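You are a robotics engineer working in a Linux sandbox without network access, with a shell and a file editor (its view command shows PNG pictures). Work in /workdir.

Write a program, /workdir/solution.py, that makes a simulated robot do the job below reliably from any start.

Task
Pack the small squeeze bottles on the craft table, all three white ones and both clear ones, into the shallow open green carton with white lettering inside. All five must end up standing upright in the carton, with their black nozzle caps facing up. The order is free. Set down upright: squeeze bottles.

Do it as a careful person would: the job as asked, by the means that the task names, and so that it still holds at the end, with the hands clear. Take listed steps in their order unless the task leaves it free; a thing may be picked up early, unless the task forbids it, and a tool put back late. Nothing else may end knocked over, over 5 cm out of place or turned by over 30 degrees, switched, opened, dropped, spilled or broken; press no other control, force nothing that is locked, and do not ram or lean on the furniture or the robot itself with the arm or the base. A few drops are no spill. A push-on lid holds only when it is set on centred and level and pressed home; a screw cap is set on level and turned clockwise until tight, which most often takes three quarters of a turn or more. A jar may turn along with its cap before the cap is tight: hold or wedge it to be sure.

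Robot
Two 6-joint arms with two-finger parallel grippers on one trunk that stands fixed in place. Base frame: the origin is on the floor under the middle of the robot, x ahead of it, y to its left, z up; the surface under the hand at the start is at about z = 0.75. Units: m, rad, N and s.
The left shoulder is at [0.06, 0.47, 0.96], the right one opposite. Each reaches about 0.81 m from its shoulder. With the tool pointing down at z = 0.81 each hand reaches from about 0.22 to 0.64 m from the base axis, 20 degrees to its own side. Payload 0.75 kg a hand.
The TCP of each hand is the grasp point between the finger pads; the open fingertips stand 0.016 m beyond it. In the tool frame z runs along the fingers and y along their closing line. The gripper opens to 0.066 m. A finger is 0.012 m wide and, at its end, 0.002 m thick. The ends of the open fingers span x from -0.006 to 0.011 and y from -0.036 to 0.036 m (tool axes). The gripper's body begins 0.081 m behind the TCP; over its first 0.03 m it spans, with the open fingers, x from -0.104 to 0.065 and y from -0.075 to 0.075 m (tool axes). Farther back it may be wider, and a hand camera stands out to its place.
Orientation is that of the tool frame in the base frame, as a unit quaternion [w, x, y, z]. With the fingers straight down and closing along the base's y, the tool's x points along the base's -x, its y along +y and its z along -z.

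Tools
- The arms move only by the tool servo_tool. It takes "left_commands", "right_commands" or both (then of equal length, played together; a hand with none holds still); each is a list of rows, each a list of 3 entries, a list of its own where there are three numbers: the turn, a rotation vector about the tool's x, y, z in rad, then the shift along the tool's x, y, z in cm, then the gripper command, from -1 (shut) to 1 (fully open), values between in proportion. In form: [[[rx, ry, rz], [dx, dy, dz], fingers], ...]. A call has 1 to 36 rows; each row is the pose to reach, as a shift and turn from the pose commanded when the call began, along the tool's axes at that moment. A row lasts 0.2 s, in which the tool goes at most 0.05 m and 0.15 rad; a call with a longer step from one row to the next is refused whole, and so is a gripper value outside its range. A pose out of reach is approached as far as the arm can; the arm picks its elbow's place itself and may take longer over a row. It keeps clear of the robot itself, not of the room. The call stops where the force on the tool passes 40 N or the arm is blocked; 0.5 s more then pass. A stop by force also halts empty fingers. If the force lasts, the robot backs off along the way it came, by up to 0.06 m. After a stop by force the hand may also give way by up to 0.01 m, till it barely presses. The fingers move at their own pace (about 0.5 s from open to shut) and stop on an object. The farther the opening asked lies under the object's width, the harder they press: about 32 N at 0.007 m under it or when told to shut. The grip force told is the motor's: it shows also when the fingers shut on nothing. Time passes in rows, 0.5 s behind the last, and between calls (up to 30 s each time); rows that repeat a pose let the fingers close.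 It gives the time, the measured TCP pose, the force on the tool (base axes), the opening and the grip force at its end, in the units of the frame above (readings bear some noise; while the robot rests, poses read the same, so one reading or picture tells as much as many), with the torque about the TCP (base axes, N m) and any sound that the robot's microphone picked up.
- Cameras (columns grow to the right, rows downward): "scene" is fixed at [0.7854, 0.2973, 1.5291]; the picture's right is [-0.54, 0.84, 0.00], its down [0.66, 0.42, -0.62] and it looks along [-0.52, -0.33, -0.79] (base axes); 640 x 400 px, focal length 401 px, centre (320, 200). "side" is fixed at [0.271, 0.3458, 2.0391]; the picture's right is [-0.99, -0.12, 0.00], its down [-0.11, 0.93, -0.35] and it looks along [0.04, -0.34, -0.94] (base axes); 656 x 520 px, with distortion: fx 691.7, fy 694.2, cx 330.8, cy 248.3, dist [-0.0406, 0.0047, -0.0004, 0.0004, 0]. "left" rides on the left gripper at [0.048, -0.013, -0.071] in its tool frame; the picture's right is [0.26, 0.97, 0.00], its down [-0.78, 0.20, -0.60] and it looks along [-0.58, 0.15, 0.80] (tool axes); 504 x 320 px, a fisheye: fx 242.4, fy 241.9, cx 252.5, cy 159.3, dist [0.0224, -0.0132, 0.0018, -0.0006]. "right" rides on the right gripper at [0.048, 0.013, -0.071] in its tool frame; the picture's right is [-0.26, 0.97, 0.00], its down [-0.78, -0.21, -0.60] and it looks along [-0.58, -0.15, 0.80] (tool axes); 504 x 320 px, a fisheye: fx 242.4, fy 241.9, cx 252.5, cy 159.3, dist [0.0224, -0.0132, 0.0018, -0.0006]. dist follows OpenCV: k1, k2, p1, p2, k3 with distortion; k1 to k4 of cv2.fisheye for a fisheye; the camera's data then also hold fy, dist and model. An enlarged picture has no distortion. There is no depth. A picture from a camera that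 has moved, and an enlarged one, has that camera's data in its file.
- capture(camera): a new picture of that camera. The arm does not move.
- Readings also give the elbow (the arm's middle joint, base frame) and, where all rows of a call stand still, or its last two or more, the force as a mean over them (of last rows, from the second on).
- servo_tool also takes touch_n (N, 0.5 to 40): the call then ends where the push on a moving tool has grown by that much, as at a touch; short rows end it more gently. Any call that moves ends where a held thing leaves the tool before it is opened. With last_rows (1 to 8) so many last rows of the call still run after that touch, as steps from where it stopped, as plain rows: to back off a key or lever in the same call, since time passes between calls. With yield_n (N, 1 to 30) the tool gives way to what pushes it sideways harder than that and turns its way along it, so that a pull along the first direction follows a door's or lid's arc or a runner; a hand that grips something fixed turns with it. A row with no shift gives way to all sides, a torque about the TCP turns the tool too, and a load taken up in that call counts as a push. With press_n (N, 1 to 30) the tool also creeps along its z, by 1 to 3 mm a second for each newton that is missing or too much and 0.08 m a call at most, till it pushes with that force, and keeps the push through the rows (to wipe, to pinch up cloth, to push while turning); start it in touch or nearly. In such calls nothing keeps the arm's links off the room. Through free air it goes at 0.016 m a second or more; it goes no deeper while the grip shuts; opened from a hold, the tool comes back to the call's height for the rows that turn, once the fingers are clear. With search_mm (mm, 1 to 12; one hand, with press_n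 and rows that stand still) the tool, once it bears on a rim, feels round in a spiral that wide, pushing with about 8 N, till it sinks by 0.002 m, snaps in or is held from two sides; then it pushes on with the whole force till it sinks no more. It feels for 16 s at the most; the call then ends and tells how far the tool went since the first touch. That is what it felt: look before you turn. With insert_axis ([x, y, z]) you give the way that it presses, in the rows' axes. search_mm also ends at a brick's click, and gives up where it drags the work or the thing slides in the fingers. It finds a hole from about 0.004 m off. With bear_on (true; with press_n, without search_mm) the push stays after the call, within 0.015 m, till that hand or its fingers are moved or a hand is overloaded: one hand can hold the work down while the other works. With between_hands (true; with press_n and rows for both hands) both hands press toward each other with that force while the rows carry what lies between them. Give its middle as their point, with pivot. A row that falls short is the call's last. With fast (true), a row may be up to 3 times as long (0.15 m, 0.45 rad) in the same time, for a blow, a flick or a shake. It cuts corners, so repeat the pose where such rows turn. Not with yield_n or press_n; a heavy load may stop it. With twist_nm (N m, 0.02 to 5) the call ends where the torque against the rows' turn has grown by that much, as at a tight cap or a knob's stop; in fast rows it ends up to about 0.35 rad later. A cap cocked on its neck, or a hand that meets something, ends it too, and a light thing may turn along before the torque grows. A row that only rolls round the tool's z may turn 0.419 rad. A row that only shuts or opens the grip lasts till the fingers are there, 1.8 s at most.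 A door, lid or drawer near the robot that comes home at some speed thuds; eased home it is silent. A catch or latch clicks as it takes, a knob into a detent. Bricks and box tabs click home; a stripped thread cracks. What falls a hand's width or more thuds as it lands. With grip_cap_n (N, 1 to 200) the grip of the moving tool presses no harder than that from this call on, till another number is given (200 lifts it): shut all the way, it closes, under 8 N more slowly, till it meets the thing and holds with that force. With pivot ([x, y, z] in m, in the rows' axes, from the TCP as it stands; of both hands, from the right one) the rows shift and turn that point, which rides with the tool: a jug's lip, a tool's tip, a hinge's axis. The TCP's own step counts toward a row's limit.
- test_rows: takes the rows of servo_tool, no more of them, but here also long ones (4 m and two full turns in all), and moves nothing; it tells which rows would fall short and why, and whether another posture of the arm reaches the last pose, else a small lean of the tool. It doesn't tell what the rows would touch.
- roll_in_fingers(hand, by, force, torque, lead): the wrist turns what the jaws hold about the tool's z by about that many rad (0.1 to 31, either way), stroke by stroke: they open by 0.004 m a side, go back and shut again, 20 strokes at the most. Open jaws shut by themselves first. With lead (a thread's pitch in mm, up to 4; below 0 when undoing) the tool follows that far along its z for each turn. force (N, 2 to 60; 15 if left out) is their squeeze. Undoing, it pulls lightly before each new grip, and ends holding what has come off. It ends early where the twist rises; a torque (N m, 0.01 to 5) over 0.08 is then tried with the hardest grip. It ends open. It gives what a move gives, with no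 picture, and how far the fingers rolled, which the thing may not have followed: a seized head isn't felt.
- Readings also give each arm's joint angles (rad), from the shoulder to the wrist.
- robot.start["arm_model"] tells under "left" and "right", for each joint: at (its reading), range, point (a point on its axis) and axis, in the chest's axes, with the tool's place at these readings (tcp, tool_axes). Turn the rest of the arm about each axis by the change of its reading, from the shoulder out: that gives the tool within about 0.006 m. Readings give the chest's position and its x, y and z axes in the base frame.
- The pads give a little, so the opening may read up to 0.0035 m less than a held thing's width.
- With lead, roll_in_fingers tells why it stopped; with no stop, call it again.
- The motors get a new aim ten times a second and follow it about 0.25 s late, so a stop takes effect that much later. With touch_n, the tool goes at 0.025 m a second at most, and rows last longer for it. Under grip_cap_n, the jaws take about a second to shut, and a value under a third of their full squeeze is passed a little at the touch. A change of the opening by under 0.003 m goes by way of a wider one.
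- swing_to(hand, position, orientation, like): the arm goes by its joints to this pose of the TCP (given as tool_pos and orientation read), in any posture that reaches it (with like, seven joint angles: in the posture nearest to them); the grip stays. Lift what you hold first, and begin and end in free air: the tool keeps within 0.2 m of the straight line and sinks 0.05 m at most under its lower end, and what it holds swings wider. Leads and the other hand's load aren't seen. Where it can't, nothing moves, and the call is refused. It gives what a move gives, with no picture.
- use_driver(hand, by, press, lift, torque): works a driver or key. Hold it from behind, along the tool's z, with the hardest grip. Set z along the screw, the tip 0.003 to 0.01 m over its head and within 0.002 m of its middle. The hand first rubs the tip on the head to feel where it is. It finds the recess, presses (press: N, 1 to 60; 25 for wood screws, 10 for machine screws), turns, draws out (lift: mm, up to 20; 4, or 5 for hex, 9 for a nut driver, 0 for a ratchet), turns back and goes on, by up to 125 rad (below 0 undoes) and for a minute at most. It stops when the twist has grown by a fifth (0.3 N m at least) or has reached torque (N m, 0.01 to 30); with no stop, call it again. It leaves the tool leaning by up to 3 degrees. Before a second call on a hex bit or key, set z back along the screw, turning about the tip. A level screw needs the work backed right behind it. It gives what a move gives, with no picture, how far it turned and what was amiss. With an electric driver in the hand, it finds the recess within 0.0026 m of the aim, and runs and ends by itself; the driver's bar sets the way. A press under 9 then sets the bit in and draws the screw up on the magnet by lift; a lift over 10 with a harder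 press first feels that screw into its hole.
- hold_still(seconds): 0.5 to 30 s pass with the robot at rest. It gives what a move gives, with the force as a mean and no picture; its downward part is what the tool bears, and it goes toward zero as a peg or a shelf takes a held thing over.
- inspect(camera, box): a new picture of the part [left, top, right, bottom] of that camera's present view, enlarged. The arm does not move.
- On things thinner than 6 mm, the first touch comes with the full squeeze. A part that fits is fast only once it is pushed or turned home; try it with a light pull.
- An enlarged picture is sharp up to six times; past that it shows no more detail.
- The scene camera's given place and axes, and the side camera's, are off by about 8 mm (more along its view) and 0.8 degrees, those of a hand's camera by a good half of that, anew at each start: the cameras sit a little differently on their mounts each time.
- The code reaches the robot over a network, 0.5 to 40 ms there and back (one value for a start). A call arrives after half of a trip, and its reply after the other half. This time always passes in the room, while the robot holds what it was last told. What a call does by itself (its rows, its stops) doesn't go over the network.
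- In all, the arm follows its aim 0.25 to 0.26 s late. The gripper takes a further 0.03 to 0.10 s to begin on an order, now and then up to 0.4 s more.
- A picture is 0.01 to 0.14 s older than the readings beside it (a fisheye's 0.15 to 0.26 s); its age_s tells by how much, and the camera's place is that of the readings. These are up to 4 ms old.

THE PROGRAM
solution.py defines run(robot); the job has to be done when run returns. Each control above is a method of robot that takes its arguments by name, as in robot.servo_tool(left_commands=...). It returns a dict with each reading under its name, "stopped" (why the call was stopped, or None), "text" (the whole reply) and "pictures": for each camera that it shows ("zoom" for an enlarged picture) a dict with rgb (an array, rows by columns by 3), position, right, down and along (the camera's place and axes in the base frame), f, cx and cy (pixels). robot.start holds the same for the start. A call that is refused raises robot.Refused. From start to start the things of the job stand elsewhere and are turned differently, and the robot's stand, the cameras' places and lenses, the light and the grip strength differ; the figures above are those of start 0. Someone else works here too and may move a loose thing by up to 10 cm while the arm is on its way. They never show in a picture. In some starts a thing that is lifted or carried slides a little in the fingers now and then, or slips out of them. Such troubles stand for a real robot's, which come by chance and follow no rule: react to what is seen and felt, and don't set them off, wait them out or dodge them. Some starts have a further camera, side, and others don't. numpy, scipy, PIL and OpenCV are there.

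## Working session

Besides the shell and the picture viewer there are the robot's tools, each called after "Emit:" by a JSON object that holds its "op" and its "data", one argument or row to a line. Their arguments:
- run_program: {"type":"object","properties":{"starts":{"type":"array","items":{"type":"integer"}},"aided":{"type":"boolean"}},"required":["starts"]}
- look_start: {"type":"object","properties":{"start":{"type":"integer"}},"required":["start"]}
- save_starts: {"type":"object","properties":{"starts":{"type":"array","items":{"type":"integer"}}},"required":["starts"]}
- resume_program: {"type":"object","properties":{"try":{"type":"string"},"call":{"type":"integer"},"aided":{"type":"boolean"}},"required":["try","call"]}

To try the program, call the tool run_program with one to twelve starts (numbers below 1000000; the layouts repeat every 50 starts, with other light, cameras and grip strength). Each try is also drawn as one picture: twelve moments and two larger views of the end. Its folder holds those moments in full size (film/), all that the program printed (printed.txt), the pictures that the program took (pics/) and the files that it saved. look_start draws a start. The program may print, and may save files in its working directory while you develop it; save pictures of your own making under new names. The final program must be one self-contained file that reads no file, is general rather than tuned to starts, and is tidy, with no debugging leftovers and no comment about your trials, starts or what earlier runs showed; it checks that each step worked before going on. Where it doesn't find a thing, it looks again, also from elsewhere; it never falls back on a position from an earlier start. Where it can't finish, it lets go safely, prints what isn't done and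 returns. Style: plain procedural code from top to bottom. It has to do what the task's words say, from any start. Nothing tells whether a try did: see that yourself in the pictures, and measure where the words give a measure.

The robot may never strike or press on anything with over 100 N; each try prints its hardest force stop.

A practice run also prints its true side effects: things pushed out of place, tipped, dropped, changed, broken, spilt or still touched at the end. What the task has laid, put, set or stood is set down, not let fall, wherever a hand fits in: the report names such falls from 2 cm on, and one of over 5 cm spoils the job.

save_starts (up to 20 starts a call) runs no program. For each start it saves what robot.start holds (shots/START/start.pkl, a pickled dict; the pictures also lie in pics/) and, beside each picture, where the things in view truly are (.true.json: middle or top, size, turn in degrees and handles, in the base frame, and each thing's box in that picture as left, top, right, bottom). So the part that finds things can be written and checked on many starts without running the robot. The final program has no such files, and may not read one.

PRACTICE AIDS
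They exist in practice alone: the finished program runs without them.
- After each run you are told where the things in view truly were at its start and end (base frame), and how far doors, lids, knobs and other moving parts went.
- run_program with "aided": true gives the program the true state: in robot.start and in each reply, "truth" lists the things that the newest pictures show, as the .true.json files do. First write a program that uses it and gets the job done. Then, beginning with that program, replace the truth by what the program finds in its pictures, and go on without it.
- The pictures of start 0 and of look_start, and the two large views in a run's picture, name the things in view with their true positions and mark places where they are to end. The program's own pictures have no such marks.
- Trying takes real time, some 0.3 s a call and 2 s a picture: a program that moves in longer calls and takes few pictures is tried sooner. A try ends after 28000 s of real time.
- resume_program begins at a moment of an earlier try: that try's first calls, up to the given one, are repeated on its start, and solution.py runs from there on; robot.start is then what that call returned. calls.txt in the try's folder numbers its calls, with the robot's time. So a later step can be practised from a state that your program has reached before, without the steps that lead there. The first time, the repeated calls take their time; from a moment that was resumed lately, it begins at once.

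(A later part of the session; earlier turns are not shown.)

```bash
cd /workdir && sed -n 700,1212p dev/v6.py
```

```text
    try:
        text = robot.test_rows(**rows(hand, path))["text"]
        if "fall short" in text: dbg("UNREACHABLE", text)
        return "fall short" not in text
    except robot.Refused:
        return False


def confirm(robot, hand, take, put):
    """None if the arm can do both halves of a step, else 0 or 1 for the half that it can't."""
    fetch = [] if holding(hand) else [at_height(stand_off(take), TRAVEL), stand_off(take), shifted(take, -0.015 * UP),
                                      at_height(take, TRAVEL + 0.01)]
    if reachable(robot, hand, fetch + [at_height(put, TRAVEL), shifted(put, -0.015 * UP), stand_off(put)]):
        return None
    return int(reachable(robot, hand, fetch))


def held_tilt(hand):
    x, _, z = arms[hand]["load"][1]
    return np.arctan2(-x, -z)


def held_options(hand, tilts, others):
    """Like options, for the bottle that is in this hand already."""
    costs = np.full((len(HANDS), len(tilts), 1), np.inf)
    costs[HANDS.index(hand), np.abs(tilts - held_tilt(hand)) < 0.12] = 0
    return costs, np.zeros((len(others),) + costs.shape), np.zeros(costs.shape + (6,))


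def plan_packing(robot, carton, bottles, misplaced=None):
    """The first step of the cheapest way, over all orders, slots and grips, to pack the standing bottles."""
    loose = [bottle for bottle in bottles if upright(bottle) and (bottle is misplaced or not packed(bottle))]
    fixed = [bottle for bottle in bottles if not any(bottle is other for other in loose)]
    slots = [(foot, UP) for foot in in_carton(carton, SLOTS)]
    slots = [slot for slot in slots if all(body_gap(slot, other) > 0.012 for other in fixed)]
    busy = list(filter(holding, HANDS))
    spots = [(arms[hand]["pos"], UP) for hand in busy] + loose + slots + fixed
    first_slot, first_fixed = len(busy) + len(loose), len(spots) - len(fixed)
    table = ([held_options(hand, TILTS, spots) for hand in busy] + [options(b, TILTS, WIDE, carton, spots) for b in loose]
             + [options(slot, TILTS, LOOSE, carton, spots) for slot in slots])
    gaps = np.array([[body_gap(a, b) for b in spots] for a in spots])

    @functools.lru_cache(None)
    def ways(spot, present):
        costs, blocks, _ = table[spot]
        costs = costs + blocks[list(present)].sum(0)
        if spot >= first_slot:
            costs = costs + crowding(gaps[spot, list(present)] - 0.004).sum()
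        return costs.min(2), costs.argmin(2)

    @functools.lru_cache(None)
    def best(left, filled):
        total, choice = LEFT_OUT * len(left), None
        taken = filled + tuple(range(first_fixed, len(spots)))
        for bottle in left[:1] if left and left[0] < len(busy) else left:
            rest = tuple(n for n in left if n != bottle)
            take, take_spin = ways(bottle, rest + taken)
            for slot in range(first_slot, first_fixed):
                if filled and gaps[slot, list(filled)].min() < 0.016:
                    continue
                put, put_spin = ways(slot, rest + taken)
                i, j = divmod((take + put).argmin(), len(TILTS))
                cost = take[i, j] + put[i, j]
                if cost < min(total, TOO_COSTLY):
                    cost += best(rest, tuple(sorted(filled + (slot,))))[0]
                    if cost < total:
                        total, choice = cost, ((bottle, (i, j, take_spin[i, j])), (slot, (i, j, put_spin[i, j])))
        return total, choice

    for _ in range(20):
        total, choice = best(tuple(range(first_slot)), ())
        if choice is None:
            break
        hand = HANDS[choice[0][1][0]]
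        take, put = (table[spot][2][way] for spot, way in choice)
        dbg("plan", total, hand, take, put)
        fault = confirm(robot, hand, take, put)
        if fault is None:
            return dict(hand=hand, bottle=spots[choice[0][0]], take=take, pinch=PINCHES[0],
                        goal=spots[choice[1][0]], put=put, total=total)
        spot, way = choice[fault]
        table[spot][0][way] = np.inf
        ways.cache_clear()
        best.cache_clear()
    return None


def plan_room(robot, carton, bottles):
    """Like plan_packing, but moves a packed bottle too if that lets more of the others in."""
    step = plan_packing(robot, carton, bottles)
    waiting = sum(upright(bottle) and not packed(bottle) for bottle in bottles) + sum(map(holding, HANDS))
    total = step["total"] if step else LEFT_OUT * waiting
    if total < LEFT_OUT:
        return step
    others = [plan_packing(robot, carton, bottles, bottle) for bottle in filter(packed, bottles)]
    return min([other for other in others if other and other["total"] < total - TOO_COSTLY],
               key=lambda other: other["total"], default=step)


def plan_aside(robot, carton, bottles, movers, goals, tilts, pinches=PINCHES[:1]):
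    """The cheapest step that takes one of the movers (None: the bottle in a hand) to one of the goals, or None."""
    goals = [goal for goal in goals if all(body_gap(goal, other) > 0.04 for other in bottles)]
    puts, choices = [], []
    for goal in goals:
        costs, blocks, _ = options(goal, RAISING, WIDE, carton, bottles)
        onward = 8 * length(middle(goal)[:2] - HANDY) + (0 if upright(goal) else (costs + blocks.sum(0)).min())
        costs, blocks, poses = options(goal, tilts, LOOSE, carton, bottles)
        puts.append((costs + blocks.sum(0) + onward, poses))
    for mover, (hold, opening) in itertools.product(movers, pinches):
        if mover is None:
            costs, blocks, takes = held_options(next(filter(holding, HANDS)), tilts, bottles)
        else:
            costs, blocks, takes = options(mover, tilts, opening, carton, bottles, hold)
        fetch = costs + blocks.sum(0) + 80 * abs(hold - MIDDLE) + 250 * (WIDE - opening)
        for goal, (leave, poses) in zip(goals, puts):
            for way in np.ndindex(fetch.shape[:2]):
                choices.append((fetch[way].min() + leave[way].min(), dict(
                    hand=HANDS[way[0]], bottle=mover, take=takes[way][fetch[way].argmin()], pinch=(hold, opening),
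                    goal=goal, put=poses[way][leave[way].argmin()])))
    refused = []
    for cost, step in sorted(choices, key=lambda choice: choice[0]):
        if cost > TOO_COSTLY or len(refused) > 20:
            break
        if not any(np.array_equal(pose, step[half]) for half in ("take", "put") for pose in refused):
            dbg("aside", cost, step["hand"], step["pinch"], step["bottle"] and np.r_[step["bottle"]], "take", step["take"], "goal", np.r_[step["goal"]], "put", step["put"][3:])
            fault = confirm(robot, step["hand"], step["take"], step["put"])
            if fault is None:
                return step
            refused.append(step["put" if fault else "take"])
    return None


def plan_rescue(robot, carton, bottles, standing, lying):
    """Stands a fallen bottle up, or lays it where that can be done, or takes away a bottle that is in the way."""
    fallen = [bottle for bottle in bottles if not upright(bottle)]
    step = (plan_aside(robot, carton, bottles, fallen, standing, RAISING)
            or plan_aside(robot, carton, bottles, fallen, lying, TURNING, PINCHES))
    wish = None if step else plan_aside(robot, carton, fallen, fallen, lying, TURNING, PINCHES)
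    if wish is None:
        return step
    balls = swept(wish["hand"], wish["take"], wish["pinch"][1])
    return plan_aside(robot, carton, bottles, [bottle for bottle in filter(upright, bottles) if bottle_gap(balls, bottle) < 0.015],
                      [goal for goal in standing if bottle_gap(balls, goal) > 0.03], TILTS)


def plan(robot, carton, bottles):
    """The next step, or None. What has fallen or can't go straight into the carton goes by a bare spot on the table."""
    fallen = [bottle for bottle in bottles if not upright(bottle)]
    loose = [bottle for bottle in bottles if upright(bottle) and not packed(bottle)]
    busy = list(filter(holding, HANDS))
    step = plan_room(robot, carton, bottles) if busy or not fallen else None
    if step or not (busy or fallen or loose):
        return step
    spots = bare_spots(fixed_view(robot, "scene"), carton)
    standing = [(spot, UP) for spot in spots]
    lying = [(spot + RADIUS * UP - MIDDLE * axis, axis) for spot in spots for axis in turn(np.outer((1.6, 2.4, 3.14, -2.4, -1.6), UP))[:, 0]]
    aside = functools.partial(plan_aside, robot, carton, bottles)
    if busy:
        tilts = np.array([held_tilt(busy[0])])
        return aside([None], standing, tilts) or aside([None], lying, tilts)
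    if fallen:
        return plan_rescue(robot, carton, bottles, standing, lying) or plan_room(robot, carton, bottles)
    return aside([bottle for bottle in loose if length(bottle[0][:2] - HANDY) > 0.15], standing, TILTS)


# ---------------------------------------------------------------- mapping the table

def fixed_view(robot, name):
    return dict(develop(robot.capture(camera=name)["pictures"][name]), name=name, range=2.0, lean=0.01, **eyes[name])


def hand_view(robot, hand):
    """A picture from the resting hand, placed in the arm's own readings."""
    arm = arms[hand]
    read(robot.hold_still(seconds=0.5))
    cam = dict(develop(robot.capture(camera=hand)["pictures"][hand]), name=hand, range=0.42, lean=0.04, **arm["mount"])
    return carried(cam, arm["pos"], arm["rot"] @ arm["skew"])


def look_down(robot, hand, spot, distance):
    """Takes an empty hand's picture of a spot on the table and leaves the hand there. None if it can't."""
    arm = arms[hand]
    poses = np.array([np.r_[spot + arm["offset"], bearing(hand, spot), 0, tilt] for tilt in (0.4, 0.6, 0.2, 0)])
    poses = shifted(backed(poses, distance), 0.035 * attitude(poses)[..., 0])
    poses = poses[np.isfinite(strain(hand, poses) + strain(hand, at_height(poses, TRAVEL))) & (poses[:, 2] > STAND_OFF)]
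    if holding(hand) or not len(poses) or not set_out(robot, hand, poses[0]):
        return None
    return hand_view(robot, hand)


def align(hand, cam, carton, spread, grid, least):
    """Corrects an arm's offset and skew by where its camera sees the mapped carton."""
    arm = arms[hand]
    x, score = fit_carton(carried(cam, -arm["offset"]), carton, arm["pos"] - arm["offset"], np.array(spread), grid)
    dbg("align", hand, np.round(1000 * x[:3], 1), np.round(np.degrees(x[3:]), 1), score, "offset", np.round(1000 * (arm["offset"] + x[:3]), 1))
    if score > least:
        arm["offset"] = arm["offset"] + x[:3]
        arm["skew"] = arm["rot"].T @ turn(x[3:]) @ arm["rot"] @ arm["skew"]
    return score > least


def align_arms(robot, carton):
    """Lets each free hand look at the carton, unless it has seen it in this place already."""
    steps, leans = np.arange(-0.052, 0.053, 0.004), (-0.05, 0, 0.05)
    for hand, arm in arms.items():
        for distance in (0.23, 0.29):
            if arm["aligned_on"] is not None and length(arm["aligned_on"] - carton[:2]) < 0.03:
                break
            cam = look_down(robot, hand, np.r_[carton[:2], TABLE], distance)
            if cam and align(hand, cam, carton, [0.02, 0.02, 0.006, 0.05, 0.05, 0.05],
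                             mesh(steps, steps, [0], leans, leans, leans), 0.35):
                arm["aligned_on"] = carton[:2]
            park(robot, hand)


def locate_carton(cams):
    """The carton as the first camera with a clear view shows it, or None. The others are moved to agree with it."""
    sightings = [find_carton(cam) for cam in cams]
    dbg("carton", *[x for cam, (seen, score) in zip(cams, sightings) for x in (cam["name"], seen, float(score))])
    carton, best = max(sightings, key=lambda sighting: min(sighting[1], LIKELY))
    for cam, (seen, score) in zip(cams, sightings):
        if cam["name"] in eyes and score > FAINT and length(seen[:2] - carton[:2]) < 0.06:
            rot = turn(((carton[2] - seen[2] + np.pi / 2) % np.pi - np.pi / 2) * UP)
            cam.update(carried(cam, np.r_[carton[:2], 0] - rot @ np.r_[seen[:2], 0], rot))
            eyes[cam["name"]] = placement(cam)
    return carton if best > FAINT else None


def lookouts(robot):
    """The hands' pictures of the carton, then of more and more of the table."""
    centres = [np.r_[arm["aligned_on"], TABLE] for arm in arms.values() if arm["aligned_on"] is not None]
    visits = [(hand, spot) for spot in centres[:1] for hand in HANDS]
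    for hand, spot in visits + [(HANDS[int(spot[1] < 0)], spot) for spot in LOOKOUTS]:
        cam = look_down(robot, hand, spot, 0.3)
        park(robot, hand)
        if cam:
            yield carried(cam, -arms[hand]["offset"])


def zoomed_score(robot, cam, bottle):
    """How well a doubtful bottle fits in an enlarged picture of a fixed camera."""
    (u, v), (height, width) = project(cam, middle(bottle) + 0.012 * bottle[1]), cam["light"].shape
    half = 0.11 * cam["f"] / length(cam["position"] - middle(bottle))
    box = np.clip([u - half, v - half, u + half, v + half], 0, [width, height] * 2).astype(int)
    zoom = develop(robot.inspect(camera=cam["name"], box=box.tolist())["pictures"]["zoom"])
    fits = bottles_near(dict(zoom, position=cam["position"]), bottle, 0.004, 0.002, resting(bottle, bottle[0], 0.02, 0.002, 1), 1)
    return max(score for _, score in fits)


def survey(robot, hints):
    """The carton and the bottles that are in no hand; looks from further places while any is missing.

    A doubtful bottle counts if another picture showed it there too, or if it is among the hints.
    """
    cams = [fixed_view(robot, name) for name in eyes]
    carton, bottles = locate_carton(cams), []
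    expected = BOTTLES - sum(map(holding, HANDS))
    for cam in itertools.chain(cams, lookouts(robot)):
        if carton is None and cam["name"] in HANDS:
            carton = locate_carton([cam])
        if carton is None:
            continue
        fits = find_bottles(cam, carton)
        if sum(score > SURE for _, score in fits) < expected or any(arm["failures"] for arm in arms.values()):
            fits = find_bottles(cam, carton, SLOPES)
        doubtful = []
        for bottle, score in fits:
            known = any(apart(bottle, other) < 0.034 or same_cap(cam, bottle, other) for other in bottles)
            if len(bottles) < expected and score > (FAINT if upright(bottle) else LIKELY) and not known:
                s0 = score
                if score < SURE and cam["name"] not in HANDS:
                    score = zoomed_score(robot, cam, bottle)
                dbg("bottle", cam["name"], bottle[0], "" if upright(bottle) else bottle[1], s0, score)
                hinted = any(apart(bottle, hint) < 0.015 and bottle[1] @ hint[1] > 0.9 for hint in hints)
                if score > LIKELY:
                    (bottles if score > SURE or hinted else doubtful).append(bottle)
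        hints = hints + doubtful
        align_arms(robot, carton)
        if len(bottles) == expected:
            break
    return carton, bottles


def bare_spots(cam, carton):
    """Spots in front of the robot, clear of the carton, where the picture shows plain table all around."""
    spots = mesh(np.arange(0.28, 0.49, 0.05), np.arange(-0.3, 0.31, 0.06), [TABLE])
    steps = np.arange(-0.04, 0.041, 0.004)
    light = sample(cam["light"], project(cam, spots[:, None] + mesh(steps, steps, [0])))
    return spots[(light.std(1) < 0.06) & (beyond_walls(carton, spots).max(1) > 0.06)]


def disturbed(robot, hand, carton, bottles):
    """Whether a fixed camera shows the carton or a bottle somewhere else than on the map."""
    for name in eyes:
        cam = fixed_view(robot, name)
        (seen, score), unmoved = find_carton(cam), carton_score(cam, carton)[0]
        change = length(seen[:2] - carton[:2]) + CARTON[0] * abs(np.sin(seen[2] - carton[2]))
        gripper = unit(arms[hand]["pos"] - arms[hand]["offset"] - cam["position"])
        new = [bottle for bottle, fit in find_bottles(cam, carton)
               if fit > SURE and angle(unit(middle(bottle) - cam["position"]), gripper) > 0.08
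               and not any(apart(bottle, other) < 0.025 or same_cap(cam, bottle, other) for other in bottles)]
        dbg("watch", name, 1000 * change, float(score), float(unmoved), new or "")
        if new or (change > 0.01 and score > max(FAINT, unmoved + 0.12)):
            dbg("DISTURBED", seen)
            return True
        if unmoved > FAINT:
            break
    return False


# ---------------------------------------------------------------- taking a bottle and setting it down

def sight(robot, hand, bottle, radius):
    """The bottle nearest to where it is expected in the arm's readings, or None. A standing one shows the vertical."""
    arm, first = arms[hand], radius > 0.02
    prior = resting(bottle, arm["pos"], *((0.07, 0.008, 1) if first else (0.025, 0.002, 0.3 * radius)))
    cam = hand_view(robot, hand)
    fits = bottles_near(cam, bottle, radius, radius / 2, prior, 4 if first else 2)
    dbg("look", radius, "tcp", arm["pos"], *["%s%s %.2f" % (np.round(1000 * (f[0][0] - bottle[0])), np.round(np.degrees(f[0][1] - bottle[1]), 1), f[1]) for f in fits])
    fits = [(seen, score) for seen, score in fits if score > LIKELY and apart(seen, bottle) < radius + 0.012]
    if not fits:
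        return None
    (foot, axis), score = max(fits, key=lambda fit: fit[1] - 10 * apart(fit[0], bottle))
    if not upright(bottle):
        # A weak fit tells the direction, but not the distance.
        ray = middle((foot, axis)) - cam["position"]
        return foot + (score < SURE) * ray * ((middle(bottle) - cam["position"])[2] / ray[2] - 1), axis
    if length(middle(bottle) - arm["pos"]) < 0.05:
        return middle((foot, axis)) - MIDDLE * UP, UP
    fix = turn_between(axis, UP)
    arm["skew"] = arm["rot"].T @ fix @ arm["rot"] @ arm["skew"]
    return arm["pos"] + fix @ (foot - arm["pos"]), UP


def close_in(robot, hand, pose, tolerance, near_table):
    """Like settle. Near the table it goes by touch, and fingertips that meet it a little early are there too."""
    if not near_table:
        return settle(robot, hand, pose, tolerance)
    return settle(robot, hand, pose, tolerance, touch_n=12) or length(pose[:3] - arms[hand]["pos"]) < 0.014


def pick(robot, step, carton, bottles):
    """Closes in on a bottle under the hand's camera, grips it and lifts it. True if it is in the hand."""
    hand, mapped, (hold, opening) = step["hand"], step["bottle"], step["pinch"]
    arm, others = arms[hand], [bottle for bottle in bottles if bottle is not mapped]

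    def grip(bottle):
        return grip_pose(hand, bottle, turn_between(mapped[1], bottle[1]) @ attitude(step["take"]), hold)

    arm["opening"] = opening
    cap_behind_camera = attitude(step["take"])[:, 0] @ mapped[1] > 0
    lookout = stand_off(shifted(step["take"], arm["offset"] + cap_behind_camera * mapped[1] * [0.06, 0.06, 0]))
    if not set_out(robot, hand, lookout) or disturbed(robot, hand, carton, bottles):
        return False
    bottle = sight(robot, hand, (mapped[0] + arm["offset"], mapped[1]), 0.05)
    if bottle is None:
        return False
    found = bottle[0] - arm["offset"], bottle[1]
    if any(apart(found, other) < apart(found, mapped) for other in others) or (
            apart(found, mapped) > 0.02 and clearance(hand, grip(bottle), opening, others) < 0.003):
        return False
    if length((stand_off(grip(bottle)) - lookout)[:2]) > 0.01 and not move(robot, hand, stand_off(grip(bottle))):
        return False
    for back, tolerance, radius in ((0.075, 0.012, 0.016), (0.035, 0.006, 0.01), (0, 0.003, 0.01)):
        if not close_in(robot, hand, backed(grip(bottle), back), tolerance, not (back or upright(bottle))):
            return False
        seen = sight(robot, hand, bottle, radius)
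        if seen is None and back and upright(bottle):
            return False
        bottle = seen or bottle
    if length(grip(bottle)[:3] - arm["pos"]) > 0.004 and not close_in(robot, hand, grip(bottle), 0.003, not upright(bottle)):
        return False
    if not fingers(robot, hand, SHUT) or abs(arm["width"] - 2 * RADIUS + 0.003) > 0.005:
        fingers(robot, hand, opening)
        return False
    axes = arm["rot"] @ arm["skew"]
    arm.update(load=((bottle[0] - arm["pos"]) @ axes, bottle[1] @ axes), origin=dict(hand=hand, goal=found, put=step["take"]))
    return move(robot, hand, at_height(aim(hand), TRAVEL + 0.01), 0.025) and holding(hand)


def check_load(robot, hand):
    """Measures anew how the bottle sits in the fingers. Returns the picture with the bottle blanked, or None."""
    arm, cam = arms[hand], hand_view(robot, hand)
    if not holding(hand):
        return None
    near, across = dict(cam, **arm["mount"]), np.array([0, 1, 0])
    centre, axis = middle(arm["load"]) * (1 - across), arm["load"][1]
    frame = np.column_stack([np.cross(across, axis), across, axis])

    def prior(feet, axes):
        return np.c_[(feet + MIDDLE * axes - centre) @ frame / [0.002, 0.001, 0.015], axes @ frame[:, :2] / [0.15, 0.015]]

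    fits = bottles_near(near, arm["load"], 0.004, 0.002, prior, 1)
    if max(score for _, score in fits) < 0.8:
        for slide, lean in itertools.product((0, 0.012, 0.024, 0.036), turn(np.outer((-0.3, -0.15, 0, 0.15, 0.3), across)) @ axis):
            fits += bottles_near(near, (centre - slide * axis - MIDDLE * lean, lean), 0.006, 0.004, prior, 1)
    bottle, score = max(fits, key=lambda fit: fit[1] - 0.008 * (prior(*np.array(fit[0])[:, None]) ** 2).sum())
    dbg("held", np.round(1000 * (bottle[0] - arm["load"][0]), 1), "local", np.round(1000 * middle(bottle), 1), "axis", np.round(np.degrees((arm["rot"] @ arm["skew"] @ bottle[1])[:2]), 1), score, "w", arm["width"])
    if score > LIKELY:
        arm["load"] = bottle
    hull = cv2.convexHull(bottle_outline(near, arm["load"][0][None], arm["load"][1])[0][0].astype(np.int32))
    mask = cv2.dilate(cv2.fillConvexPoly(np.zeros(cam["green"].shape, np.uint8), hull, 1), np.ones((5, 5)))
    return dict(cam, green=np.where(mask, np.nan, cam["green"]))


def carry_pose(step, height):
    """The pose, in the arm's readings, that holds the bottle true to its goal and this high above it."""
    arm, (foot, axis), rot = arms[step["hand"]], step["goal"], attitude(step["put"])
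    rot = turn_between(rot @ arm["load"][1], axis) @ rot
    return pose_of(step["hand"], foot + arm["offset"] + height * UP - rot @ arm["load"][0], rot)


def touch_down(robot, step):
    """Lowers the bottle in short steps until it stalls. False if that happens too high, on something else."""
    hand = step["hand"]
    arm = arms[hand]
    for _ in range(16):
        before = arm["pos"][2]
        if not move(robot, hand, shifted(aim(hand), -0.006 * UP), 0.006) or not holding(hand):
            return False
        height = arm["pos"][2] - carry_pose(step, 0)[2]
        stalled, pressing = before - arm["pos"][2] < 0.002, arm["pos"][2] - arm["aim"][0][2] > 0.022
        dbg("down", 1000 * (before - arm["pos"][2]), "h", 1000 * height)
        if height < 0.011 and (stalled or pressing):
            return True
        if pressing:
            break
    arm["offset"] = arm["offset"] + 0.003 * UP
    return False


def carry_over(robot, step):
    """Takes the held bottle to above its goal, high enough to pass over the others."""
    hand = step["hand"]
    if arms[hand]["parked"] and not move(robot, hand, beside(hand)):
        return False
    if not check_load(robot, hand):
        return False
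    over = carry_pose(step, 0)
    height = max(TRAVEL, over[2] + FLOOR + 0.145 - step["goal"][0][2])
    if arms[hand]["pos"][2] < height - 0.01 and not settle(robot, hand, at_height(aim(hand), height), 0.01):
        return False
    return move(robot, hand, at_height(over, height), 0.035)


def let_go(robot, hand, bottles):
    arms[hand]["load"] = None
    fingers(robot, hand, WIDE if clearance(hand, present_pose(hand), WIDE, bottles) > 0.01 else LOOSE)


def put(robot, step, carton, bottles):
    """Carries the held bottle to its goal, sets it down and lets go. True if it did."""
    hand = step["hand"]
    if not (carry_over(robot, step) and check_load(robot, hand)):
        return False
    if not settle(robot, hand, at_height(carry_pose(step, 0), TRAVEL - 0.02), 0.012) or disturbed(robot, hand, carton, bottles):
        return False
    if not settle(robot, hand, carry_pose(step, 0.035), 0.008) or disturbed(robot, hand, carton, bottles):
        return False
    cam = check_load(robot, hand)
    if cam is None:
        return False
    if packed(step["goal"]):
        steps = np.arange(-0.012, 0.013, 0.003)
        align(hand, cam, carton, [0.005, 0.005, 0.003, 0.02, 0.02, 0.015], mesh(steps, steps, *[[0]] * 4), 0.1)
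    dbg("goal", step["goal"][0], "local", (step["goal"][0][:2] - carton[:2]) @ turn(carton[2] * UP)[:2, :2])
    if not (settle(robot, hand, carry_pose(step, 0.02), 0.005) and touch_down(robot, step)):
        return False
    let_go(robot, hand, bottles)
    return True


def put_back(robot, hand, bottles):
    """Sets a bottle that is still in the hand down where it was taken from."""
    step = arms[hand]["origin"]
    if carry_over(robot, step) and settle(robot, hand, carry_pose(step, 0.02), 0.005):
        touch_down(robot, step)
        let_go(robot, hand, bottles)
    park(robot, hand)


# ---------------------------------------------------------------- the job

def run(robot):
    set_up(robot)
    carton, bottles, step = None, [], None
    for rounds_left in range(ROUNDS, -1, -1):
        try:
            for hand in HANDS:
                park(robot, hand)
            carton, bottles = survey(robot, list(filter(packed, bottles)) + ([step["goal"]] if step else []))
            step = plan(robot, carton, bottles) if rounds_left and carton is not None else None
            if step is None:
                break
            hand = step["hand"]
            if not (holding(hand) or pick(robot, step, carton, bottles)):
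                dbg("PICK FAILED")
                arms[hand]["failures"].append(step["take"])
            elif not put(robot, step, carton, [bottle for bottle in bottles if bottle is not step["bottle"]]):
                dbg("PUT FAILED")
                arms[hand]["failures"].append(step["put"])
        except robot.Refused as refusal:
            print(f"A call was refused: {refusal}")
    for hand in filter(holding, HANDS):
        put_back(robot, hand, bottles)
    done, fallen = sum(map(packed, bottles)), sum(not upright(bottle) for bottle in bottles)
    if carton is None:
        print("Not done: the carton was not found.")
    elif done < BOTTLES:
        print(f"Not done: {done} of {BOTTLES} bottles stand in the carton; {len(bottles) - done - fallen} stand "
              f"outside it, {fallen} lie on their side and {BOTTLES - len(bottles)} were not seen.")
    else:
        print(f"All {BOTTLES} bottles stand upright in the carton.")
```

```bash
cd /workdir && ls; ls dev; cat t41.py 2>/dev/null || cat dev/t41.py; cat dev/lg.py; cat dev/wrap.py; cat dev/drop2.py
```

```text
dev
f_scene.pkl
f_side.pkl
fixedset.pkl
handset.pkl
heldset.pkl
lay.py
lookset.pkl
m.png
m_after.png
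m_high.png
m_low.png
m_scene.png
m_side.png
o0.pkl
o0.txt
o1.pkl
o1.txt
p0.pkl
p1.pkl
pics
runs
shots
solution.py
start0
t1.py
t10.py
t11.py
t12.py
t13.py
t14.py
t15.py
t16.py
t2.py
t20.py
t21.py
t22.py
t23.py
t24.py
t25.py
t26.py
t27.py
t28.py
t29.py
t3.py
t30.py
t31.py
t32.py
t33.py
t34.py
t35.py
t36.py
t37.py
t38.py
t39.py
t4.py
t40.py
t41.py
t42.py
t43.py
t44.py
t45.py
t5.py
t6.py
t7.py
t8.py
t9.py
base.py
drop.py
drop2.py
geo.py
ih.py
lg.py
mkset.py
mont.py
noside.py
replay.py
see.py
sumry.py
v1.py
v2.py
v3.py
v4.py
v5.py
v6.py
v6a.py
vis.py
wrap.py
import sys,pickle,types,time,re;sys.path.insert(0,'dev')
import numpy as np
from lg import load
V=types.ModuleType('v');exec(open(sys.argv[1]).read(),V.__dict__)
V.dbg=lambda *a:print('   ',*a) if a[0]=='aside' else None
V.reachable=lambda *a:True
np.set_printoptions(precision=3,suppress=True,linewidth=220)
for run in sys.argv[2:]:
    L=load(run);R=types.SimpleNamespace(start=L[0]);V.arms.clear();V.set_up(R)
    e=[e for e in L if e['call']=='capture' and 'scene' in e['pictures']][-1]
    cam=dict(V.develop(e['pictures']['scene']),name='scene',range=2.0,lean=0.01)
    V.fixed_view=lambda *a:cam
    carton,_=V.find_carton(cam)
    B=[b for b,s in V.find_bottles(cam,carton,V.SLOPES)[:5] if s>0.58]
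    print(run,carton,[np.r_[b] for b in B if not V.upright(b)],len(B))
    for k in range(6):
        t=time.time();step=V.plan(R,carton,B)
        if step is None: break
        print('  ->',step['hand'],np.r_[step['bottle']],'to',np.r_[step['goal']],'%.1fs'%(time.time()-t))
        B=[b for b in B if b is not step['bottle']]+[step['goal']]
    print('  packed',sum(map(V.packed,B)),'of',len(B))
import pickle,cv2,glob,numpy as np
np.set_printoptions(precision=4, suppress=True, linewidth=200)
def load(run):
    d=run if '/' in run else sorted(glob.glob(f'/workdir/runs/*{run}'))[-1]
    L=pickle.load(open(d+'/log.pkl','rb'))
    for e in L:
        for p in e['pictures'].values(): p['rgb']=cv2.imdecode(p['rgb'],1)
    return L
STD=('time','left_','right_','chest','left joints','right joints')
def notes(L):
    for i,e in enumerate(L):
        x=[l for l in e['text'].split('\n') if not l.startswith(STD) and l!='taken' and 'times; it has' not in l]
        if x or e['stopped']: print(i+1,e.get('time'),e['call'],e['stopped'],' | '.join(x)[:260])
if __name__=='__main__':
    import sys; notes(load(sys.argv[1]))


# ---- dev wrapper
import pickle as _pk, builtins as _b, traceback as _tb, time as _tm
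np.set_printoptions(precision=4, suppress=True, linewidth=200)
_LOG=[];_TXT=[];_NOW=[0.0]
def dbg(*a):
    _TXT.append('%6.1f #%d '%(_NOW[0],len(_LOG))+' '.join(('%.4g'%x if isinstance(x,float) else str(x)) for x in a))
def print(*a):
    dbg('PRINT',*a);_b.print(*a)
class _P:
    def __init__(s,r): s._r=r;s.start=r.start;s.Refused=r.Refused;s.truth=r.start.get('truth')
    def __getattr__(s,n):
        def f(**k):
            r=getattr(s._r,n)(**k)
            _NOW[0]=r.get('time',_NOW[0])
            if r.get('truth') is not None: s.truth=r['truth']
            e=dict(r);e['call']=n;e['args']={a:(b[-1] if a.endswith('commands') else b) for a,b in k.items()}
            e['pictures']={c:{a:(b if a!='rgb' else cv2.imencode('.png',b)[1]) for a,b in p.items()} for c,p in r.get('pictures',{}).items()}
            _LOG.append(e)
            if r.get('stopped'): dbg('STOPPED',r['stopped'])
            return r
        return f
_run=run
def run(robot):
    e=dict(robot.start);e['call']='start';e['args']={};e['pictures']={c:{a:(b if a!='rgb' else cv2.imencode('.png',b)[1]) for a,b in p.items()} for c,p in e['pictures'].items()};_LOG.append(e)
    try: _run(_P(robot))
    except Exception:
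        dbg(_tb.format_exc());_b.print(_tb.format_exc()[-600:])
    finally:
        _pk.dump(_LOG,open('log.pkl','wb'));open('dbg.txt','w').write('\n'.join(_TXT)+'\n')

# ---- dev: induced drops at the top of the lift
_pk0=pick;_N=[0]
def pick(robot,step,carton,bottles):
    ok=_pk0(robot,step,carton,bottles);hand=step['hand']
    if not ok or not packed(step['goal']) or not upright(step['bottle']): return ok
    _N[0]+=1
    rng=np.random.default_rng(int(robot.start['pictures']['scene']['rgb'].sum())+_N[0])
    if _N[0] in (2,5):
        a=rng.uniform(0,6.28);p=aim(hand);R=turn(0.45*np.array([np.cos(a),np.sin(a),0]))@attitude(p)
        move(robot,hand,pose_of(hand,p[:3]-0.02*UP,R),0.035);dbg('RECOVER induced drop',a)
        fingers(robot,hand,0.05);fingers(robot,hand,SHUT);arms[hand]['load']=None
        return False
    return ok
ROUNDS=22
```

```bash
cd /workdir && ls runs | tail -8; d=$(ls -d runs/*018_start516); ls $d; tail -40 $d/dbg.txt | cut -c1-220; ls $d/pics | tail -20
```

```text
017_start562
017_start566
018_start200
018_start500
018_start516
018_start553
018_start562
018_start566
calls.txt
dbg.txt
film
film.png
log.pkl
pics
printed.txt
solution.py
1195.4 #531 move left [ 0.2278  0.2164  1.0109 -0.9584  0.      0.4   ] err [0.7 0.2 5.9] F [-0.9, 3.0, 5.0] w 0.066 
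1200.0 #534 move left [0.2901 0.47   1.06   0.     0.     0.    ] err [-1.5 -1.8 -0.3] F [-9.9, -0.7, -9.8] w 0.066 
1202.7 #535 move left [0.1745 0.6695 1.06   1.05   0.     0.    ] err [-2.4 -6.2 -4.2] F [-4.3, -10.1, -7.5] w 0.066 
1202.7 #535 bottle left [0.4445 0.0832 0.7736]  0.431 0.431
1209.8 #536 move left [0.2901 0.47   1.06   0.     0.     0.    ] err [-3.3 -0.6 -0.9] F [-11.0, 0.9, -7.1] w 0.066 
1212.5 #537 move left [ 0.4337  0.1831  1.0109 -0.6372  0.      0.4   ] err [-2.3  2.4  1.5] F [-11.5, 10.1, -4.4] w 0.066 
1213.2 #538 move left [ 0.4337  0.1831  1.0109 -0.6372  0.      0.4   ] err [-1.8  1.7  2.3] F [-11.2, 9.2, -4.2] w 0.066 
1217.0 #541 move left [0.2901 0.47   1.06   0.     0.     0.    ] err [ 3.4 -3.1 -0.5] F [11.7, -1.8, 3.3] w 0.066 
1219.7 #542 move left [0.1745 0.6695 1.06   1.05   0.     0.    ] err [-1.2 -6.1 -5.9] F [-4.8, -9.8, -6.8] w 0.066 
1229.8 #543 move right [ 0.2901 -0.47    1.06    0.      0.      0.    ] err [-3.3 -2.2 -2. ] F [-10.4, -1.6, -6.1] w 0.0659 
1233.3 #544 move right [ 0.2299 -0.232   1.0082  0.9584  0.      0.4   ] err [ 1.3 -4.4  0.1] F [-0.1, 1.1, 6.9] w 0.0659 
1234.0 #545 move right [ 0.2299 -0.232   1.0082  0.9584  0.      0.4   ] err [ 1.3 -4.  -0.4] F [-0.2, 0.5, 6.7] w 0.0659 
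1238.6 #548 move right [ 0.2901 -0.47    1.06    0.      0.      0.    ] err [-3.  -1.6 -1. ] F [-10.1, 0.5, -8.4] w 0.0659 
1242.5 #549 move right [ 0.0534 -0.6999  1.06   -1.6     0.      0.    ] err [ 2.   1.9 -2.7] F [1.6, 10.3, -6.0] w 0.0659 
1249.0 #550 move right [ 0.2901 -0.47    1.06    0.      0.      0.    ] err [-4.5 -1.6 -1.1] F [-8.0, 0.2, -4.9] w 0.0659 
1251.8 #551 move right [ 0.4358 -0.1987  1.0082  0.6372  0.      0.4   ] err [-2.8 -6.3 -4.6] F [-12.3, -9.0, -4.1] w 0.0659 
1252.6 #552 move right [ 0.4358 -0.1987  1.0082  0.6372  0.      0.4   ] err [-2.5 -6.  -4.6] F [-11.3, -9.5, -3.2] w 0.0659 
1256.3 #555 move right [ 0.2901 -0.47    1.06    0.      0.      0.    ] err [ 2.3 -0.8 -3.2] F [11.9, 0.6, 4.2] w 0.0659 
1260.3 #556 move right [ 0.0534 -0.6999  1.06   -1.6     0.      0.    ] err [ 1.2  1.4 -1.9] F [2.1, 10.6, -6.6] w 0.0659 
1269.3 #557 move left [0.2901 0.47   1.06   0.     0.     0.    ] err [-3.9 -1.4 -0.5] F [-11.0, 2.0, -7.3] w 0.066 
1271.3 #558 move left [ 0.2295  0.3764  1.0353 -0.4638  0.      0.2   ] err [ 1.1 -2.2  1.1] F [9.0, -3.8, 8.4] w 0.066 
1272.0 #559 move left [ 0.2295  0.3764  1.0353 -0.4638  0.      0.2   ] err [ 0.5 -2.   1.2] F [9.3, -4.4, 8.1] w 0.066 
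1275.0 #562 move left [0.2901 0.47   1.06   0.     0.     0.    ] err [-2.4 -1.9 -0.9] F [-9.2, -0.2, -10.5] w 0.066 
1277.7 #563 move left [0.1745 0.6695 1.06   1.05   0.     0.    ] err [-2.4 -5.4 -5. ] F [-3.9, -8.6, -8.6] w 0.066 
1282.8 #564 move left [0.2901 0.47   1.06   0.     0.     0.    ] err [-3.9 -0.9 -0.7] F [-10.5, 2.1, -8.0] w 0.066 
1284.7 #565 move left [ 0.4092  0.3719  1.0109 -0.2544  0.      0.4   ] err [-0.5 -1.8  5.4] F [-0.3, 1.9, 5.5] w 0.066 
1285.4 #566 move left [ 0.4092  0.3719  1.0109 -0.2544  0.      0.4   ] err [-0.3 -1.9  5.1] F [-0.9, 0.7, 5.3] w 0.066 
1288.3 #569 move left [0.2901 0.47   1.06   0.     0.     0.    ] err [-0.1 -2.6 -5.9] F [0.8, -0.2, -9.1] w 0.066 
1291.1 #570 move left [0.1745 0.6695 1.06   1.05   0.     0.    ] err [-0.6 -6.5 -5. ] F [-5.1, -9.8, -7.9] w 0.066 
1302.4 #571 move right [ 0.2901 -0.47    1.06    0.      0.      0.    ] err [-4.  -2.4 -2. ] F [-10.8, -0.9, -6.4] w 0.0659 
1304.4 #572 move right [ 0.2316 -0.392   1.0326  0.4638  0.      0.2   ] err [ 0.7 -2.9 -1.4] F [8.3, 2.1, 7.6] w 0.0659 
1305.2 #573 move right [ 0.2316 -0.392   1.0326  0.4638  0.      0.2   ] err [ 0.6 -2.9 -1.6] F [8.4, 3.4, 6.8] w 0.0659 
1308.1 #576 move right [ 0.2901 -0.47    1.06    0.      0.      0.    ] err [-3.9  0.1 -1.6] F [-9.2, 1.2, -8.6] w 0.0659 
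1312.0 #577 move right [ 0.0534 -0.6999  1.06   -1.6     0.      0.    ] err [ 1.1  1.8 -2.6] F [1.6, 10.1, -6.0] w 0.0659 
1318.2 #578 move right [ 0.2901 -0.47    1.06    0.      0.      0.    ] err [-3.4 -1.6 -1. ] F [-9.9, -1.4, -6.6] w 0.0659 
1320.1 #579 move right [ 0.4113 -0.3875  1.0082  0.2544  0.      0.4   ] err [-1.8 -3.6  2.7] F [-2.9, -1.8, 4.5] w 0.0659 
1320.8 #580 move right [ 0.4113 -0.3875  1.0082  0.2544  0.      0.4   ] err [-1.7 -3.4  2.4] F [-1.4, -1.9, 4.3] w 0.0659 
1323.8 #583 move right [ 0.2901 -0.47    1.06    0.      0.      0.    ] err [-0.4 -1.7 -6.4] F [1.3, 0.4, -8.7] w 0.0659 
1327.7 #584 move right [ 0.0534 -0.6999  1.06   -1.6     0.      0.    ] err [ 0.5  2.6 -2. ] F [2.0, 10.7, -7.7] w 0.0659 
1327.7 #584 PRINT Not done: 4 of 5 bottles stand in the carton; 0 stand outside it, 0 lie on their side and 1 were not seen.
567_left.json
567_left.png
574_right.json
574_right.png
582_left.json
582_left.png
589_left.json
589_left.png
596_right.json
596_right.png
604_right.json
604_right.png
611_left.json
611_left.png
618_left.json
618_left.png
625_right.json
625_right.png
633_right.json
633_right.png
```

```bash
cd /workdir && d=$(ls -d runs/*018_start516); grep -v " move " $d/dbg.txt | cut -c1-200 | tail -150 | grep -v "down\|watch" | head -120; cat $d/printed.txt
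```

```text
  12.2 #8 carton scene [0.4593 0.0651 2.5597] 0.8057 side [0.4523 0.0631 2.5518] 0.7997
  12.2 #8 bottle scene [ 0.395  -0.1326  0.7498]  0.8268 0.8268
  12.2 #8 bottle scene [ 0.5159 -0.0976  0.75  ]  0.7921 0.7921
  12.2 #8 bottle scene [ 0.2495 -0.1553  0.7498]  0.7878 0.7878
  12.2 #8 bottle scene [0.3767 0.3148 0.7499]  0.7808 0.7808
  12.2 #9 bottle scene [0.2596 0.2687 0.7499]  0.7063 0.755
  31.4 #14 align left [-7.3 -9.3 -2.1] [-3.5  3.1  4.4] 0.71391064 offset [-7.3 -9.3 -2.1]
  47.8 #22 align right [ -3.3 -12.5  -4.3] [ 1.6 -1.5  2.4] 0.6559439 offset [ -3.3 -12.5  -4.3]
  56.5 #25 plan 8.92 left [ 0.249  -0.1574  0.8076 -1.8003 -0.      0.7854] [ 0.5371  0.0544  0.8318 -0.1948  0.      0.7854]
  70.8 #32 look 0.05 tcp [ 0.2696 -0.0514  0.931 ] [-17.   8.  -9.][ 1.8 -2.6 -0.1] 0.83 [-17.   7.  -9.][ 1.9 -1.8 -0.1] 0.83
  74.8 #36 look 0.016 tcp [ 0.2443 -0.112   0.8475] [ 1. -1.  4.][-0.2  0.1 -0. ] 0.91 [ 1. -1.  4.][-0.2  0.2 -0. ] 0.91 [ 1. -1.  4.][-0.1  0.2 -0. ] 0.90
  77.2 #39 look 0.01 tcp [ 0.2377 -0.1423  0.8259] [ 1. -0.  1.][-0.1 -0.5 -0. ] 0.84 [ 1. -0.  1.][-0.1 -0.6 -0. ] 0.84 [ 1. -0.  1.][-0.1 -0.5 -0. ] 0.84
  79.5 #42 look 0.01 tcp [ 0.2338 -0.1674  0.8041] [1. 0. 1.][-0.3  0.  -0. ] 0.81 [1. 0. 1.][-0.3 -0.1 -0. ] 0.82 [1. 0. 1.][-0.3  0.  -0. ] 0.81
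  84.6 #44 PICK FAILED
  93.2 #48 carton scene [0.4595 0.0649 2.5575] 0.8001 side [0.4593 0.0651 2.5587] 0.7998
  93.2 #48 bottle scene [ 0.395  -0.1326  0.7498]  0.8262 0.8262
  93.2 #48 bottle scene [ 0.5162 -0.0978  0.75  ]  0.7912 0.7912
  93.2 #48 bottle scene [0.3768 0.3149 0.7499]  0.778 0.778
  93.2 #49 bottle scene [0.2598 0.269  0.7498]  0.7035 0.7533
 271.5 #112 bottle right [ 0.2377 -0.1643  0.7542] [-0.5201 -0.0017  0.8541] 0.6735 0.6735
 287.5 #119 plan 4.77 left [0.2625 0.2697 0.8084 0.2585 0.     0.3491] [ 0.4798  0.0905  0.8325 -0.7351  0.      0.3491]
 300.4 #126 look 0.05 tcp [0.2138 0.247  0.9312] [20. -3.  7.][-2.7  0.4 -0.1] 0.86 [ 5. -8.  7.][-3.9  2.4 -0.2] -0.09
 303.8 #130 look 0.016 tcp [0.2431 0.2501 0.8818] [-3. -1.  1.][-0.5 -0.6 -0. ] 0.88 [-3. -2.  1.][-0.6 -0.5 -0. ] 0.88
 306.1 #133 look 0.01 tcp [0.2518 0.2515 0.8436] [-2. -1.  1.][-0.3 -0.2 -0. ] 0.92 [-2. -1.  0.][-0.3 -0.2 -0. ] 0.92 [-2. -1.  1.][-0.4 -0.2 -0. ] 0.92
 308.4 #136 look 0.01 tcp [0.2613 0.2554 0.8109] [-1. -1. -0.][-0.2 -0.1 -0. ] 0.86 [-1. -1. -0.][-0.2 -0.1 -0. ] 0.86 [-1. -1. -0.][-0.2 -0.1 -0. ] 0.86
 314.6 #140 held [-1.4  0.6  2.5] local [8.5 0.1 7.5] axis [-1.5 -2.1] 0.9075 w 0.0332
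 318.9 #143 held [ 0.6  0.4 -0.2] local [8.9 0.3 7.3] axis [-0.1 -0.4] 0.828 w 0.0332
 325.5 #149 held [-0.2 -0.1  0.1] local [8.8 0.3 7.4] axis [-0.4  0.2] 0.8297 w 0.0332
 325.5 #149 align left [ 1.3  2.1 -1.8] [-1.  -0.6  0.4] 0.21960223 offset [-6.  -7.3 -3.9]
 325.5 #149 goal [0.4777 0.0924 0.774 ] local [ 0.    -0.033]
 341.4 #161 carton scene [0.459  0.0648 2.5595] 0.7549 side [0.4596 0.0648 2.5551] 0.7885
 341.4 #161 bottle scene [ 0.3951 -0.1328  0.7498]  0.8292 0.8292
 341.4 #161 bottle scene [0.4825 0.092  0.7739]  0.8114 0.8114
 341.4 #161 bottle scene [ 0.5155 -0.0974  0.75  ]  0.7863 0.7863
 341.4 #161 bottle scene [0.3768 0.3148 0.7499]  0.7808 0.7808
 377.1 #168 bottle left [ 0.2378 -0.1587  0.74  ] [-0.4679 -0.2158  0.8571] 0.7169 0.7169
 539.8 #231 plan 3.938 left [0.3797 0.315  0.8083 0.0679 0.     0.1745] [ 0.4217  0.1283  0.8324 -0.7571  0.      0.1745]
 551.3 #238 look 0.05 tcp [0.3548 0.3049 0.9292] [2. 3. 5.][-0.5 -2.1 -0. ] 0.91 [3. 3. 4.][-0.5 -2.1 -0. ] 0.91
 553.8 #241 look 0.016 tcp [0.3606 0.3029 0.8834] [ 0. -2.  1.][-0.2  0.  -0. ] 0.92 [ 0. -2.  1.][-0.1  0.2 -0. ] 0.92
 556.0 #244 look 0.01 tcp [0.3685 0.3005 0.8463] [-1. -1. -0.][ 0.1  0.4 -0. ] 0.95 [-1. -1. -0.][ 0.1  0.4 -0. ] 0.95
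 558.3 #247 look 0.01 tcp [0.375  0.3004 0.8095] [-0. -1.  0.][ 0.2  0.5 -0. ] 0.88 [-1. -1.  0.][ 0.3  0.6 -0. ] 0.88 [-0. -1.  0.][ 0.2  0.5 -0. ] 0.88
 564.4 #251 held [ 4.3 -1.1 37.8] local [12.4  0.  44.2] axis [ 0.3 -0.5] 0.8329 w 0.023
 571.1 #255 held [-0.1  0.   0. ] local [12.4  0.  44.2] axis [-0.3 -0. ] 0.78 w 0.023
 579.2 #261 held [ 0.2  0.5 -0.3] local [12.5  0.2 43.9] axis [-0.5  0.1] 0.7651 w 0.023
 579.2 #261 align left [-0.5  1.7  2.1] [-0.5 -1.  -0.3] 0.27343586 offset [-6.5 -5.6 -1.7]
 579.2 #261 goal [0.4195 0.1303 0.774 ] local [ 0.069 -0.033]
 596.4 #273 carton scene [0.4592 0.0649 2.5573] 0.7015 side [0.4589 0.0647 2.5608] 0.7812
 596.4 #273 bottle scene [ 0.395  -0.1327  0.7498]  0.8241 0.8241
 596.4 #273 bottle scene [0.4825 0.0919 0.7739]  0.8099 0.8099
 596.4 #273 bottle scene [ 0.5164 -0.0978  0.75  ]  0.8001 0.8001
 596.4 #273 bottle scene [0.4214 0.1311 0.7739]  0.7533 0.7533
 629.0 #280 bottle left [ 0.1987 -0.1701  0.7496]  0.4632 0.4632
 777.5 #336 bottle right [ 0.2038 -0.1686  0.7497]  0.4363 0.4363
 793.3 #343 plan 3.649 right [ 0.3974 -0.1327  0.8081  0.0035 -0.      0.6283] [0.3852 0.0771 0.8322 0.7739 0.     0.6283]
 805.8 #350 look 0.05 tcp [ 0.3071 -0.1501  0.9245] [16. -4.  8.][-2.7  1.1 -0.1] 0.90 [16. -4.  9.][-3.   1.2 -0.1] 0.90 [16. -4.  8.][-2.7  1.2 -0.1] 0.90 [17. -4.  9.][-3.   1.2 -0.1] 0.90 [16. -4.
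 809.5 #354 look 0.016 tcp [ 0.3595 -0.1449  0.8672] [-0.  1.  2.][-0.5 -0.  -0. ] 0.85 [-0.  1.  2.][-0.3 -0.  -0. ] 0.85 [-0.  1.  2.][-0.5 -0.  -0. ] 0.85
 811.8 #357 look 0.01 tcp [ 0.3774 -0.1458  0.838 ] [-0.  0.  1.][-0.4  0.1 -0. ] 0.83 [-0.  0.  1.][-0.4  0.1 -0. ] 0.83
 814.1 #360 look 0.01 tcp [ 0.4001 -0.1452  0.81  ] [1. 0. 0.][-0.2  0.1 -0. ] 0.88 [1. 0. 0.][-0.2  0.1 -0. ] 0.88 [1. 0. 0.][-0.2  0.1 -0. ] 0.88
 819.9 #364 held [-0.7 -1.   2.5] local [ 8.5 -0.1  5.7] axis [-1.8  2.6] 0.9302 w 0.0331
 824.1 #368 held [ 0.5  0.2 -0.2] local [ 8.7 -0.   5.7] axis [0.1 1.9] 0.92 w 0.0331
 831.8 #376 held [-0.1 -0.1  0.1] local [ 8.8 -0.   5.7] axis [-0.4  1.8] 0.9139 w 0.0331
 831.8 #376 align right [ 2.4 -0.4 -0.2] [ 1.9 -2.   0.3] 0.44862512 offset [ -0.9 -12.9  -4.4]
 831.8 #376 goal [0.3834 0.0754 0.774 ] local [0.069 0.033]
 851.0 #390 carton scene [0.4588 0.0648 2.5632] 0.6743 side [0.4591 0.0651 2.5581] 0.7756
 851.0 #390 bottle scene [0.4827 0.0923 0.7739]  0.806 0.806
 851.0 #390 bottle scene [ 0.5163 -0.0973  0.7499]  0.8016 0.8016
 851.0 #391 bottle scene [0.4213 0.1309 0.7739]  0.7008 0.7398
 851.0 #392 bottle scene [0.3888 0.0786 0.7739]  0.6557 0.7374
 885.4 #399 bottle left [ 0.1984 -0.1735  0.7488]  0.4401 0.4401
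1053.9 #462 plan 1.823 right [ 0.5171 -0.0951  0.8082  1.2086  0.      0.6283] [0.4804 0.0142 0.8322 1.1168 0.     0.6283]
1070.5 #470 look 0.05 tcp [ 0.487  -0.1934  0.9241] [-20.   9.   1.][ 3.7  1.5 -0.1] 0.85 [-53. -18.  11.][ 1.6 -0.  -0. ] 0.37 [-20.   8.   1.][ 3.8  1.7 -0.2] 0.85 [-12.  -6.   5.][ 3.9 -0.1 -0.1] 0
1075.2 #475 look 0.016 tcp [ 0.4942 -0.1344  0.8695] [ 1. -3. -3.][-0.2 -0.8 -0. ] 0.88 [ 1. -4. -2.][-0.3 -0.8 -0. ] 0.88
1077.6 #478 look 0.01 tcp [ 0.5012 -0.1195  0.8329] [1. 2. 0.][-0.9 -2.1 -0. ] 0.88 [1. 2. 0.][-0.9 -2.1 -0. ] 0.88 [1. 2. 0.][-0.9 -2.  -0. ] 0.88
1080.0 #481 look 0.01 tcp [ 0.5092 -0.1005  0.8047] [ 1.  1. -0.][-0.8 -1.9 -0. ] 0.90 [ 1.  1. -0.][-0.8 -1.9 -0. ] 0.90 [ 1.  1. -0.][-0.9 -1.8 -0. ] 0.90
1086.1 #485 held [-2.9 -0.6  1.6] local [6.8 0.1 5. ] axis [ 0.8 -1.1] 0.9173 w 0.0331
1089.8 #489 held [ 0.2  0.1 -0.1] local [6.8 0.2 5. ] axis [0.2 1.8] 0.9148 w 0.0331
1099.1 #498 held [ 0.   0.1 -0. ] local [6.9 0.2 5. ] axis [-0.1  1.5] 0.9349 w 0.0331
1099.1 #498 align right [-3.5  2.9 -0.1] [-0.1  1.4 -0.4] 0.28654984 offset [ -4.4 -10.   -4.5]
1099.1 #498 goal [0.4793 0.0121 0.774 ] local [-0.046  0.033]
1118.7 #511 carton scene [0.4587 0.0647 2.564 ] 0.7118 side [0.4589 0.0648 2.5634] 0.8034
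1118.7 #511 bottle scene [0.4823 0.0921 0.7739]  0.7557 0.7557
1118.7 #512 bottle scene [0.4212 0.1308 0.7739]  0.7007 0.7439
1118.7 #513 bottle scene [0.3887 0.0784 0.7739]  0.6634 0.7421
1118.7 #514 bottle scene [0.4821 0.0112 0.774 ]  0.6052 0.7433
1158.3 #521 bottle left [ 0.204  -0.1695  0.7508]  0.5081 0.5081
1202.7 #535 bottle left [0.4445 0.0832 0.7736]  0.431 0.431
1327.7 #584 PRINT Not done: 4 of 5 bottles stand in the carton; 0 stand outside it, 0 lie on their side and 1 were not seen.
Not done: 4 of 5 bottles stand in the carton; 0 stand outside it, 0 lie on their side and 1 were not seen.
```

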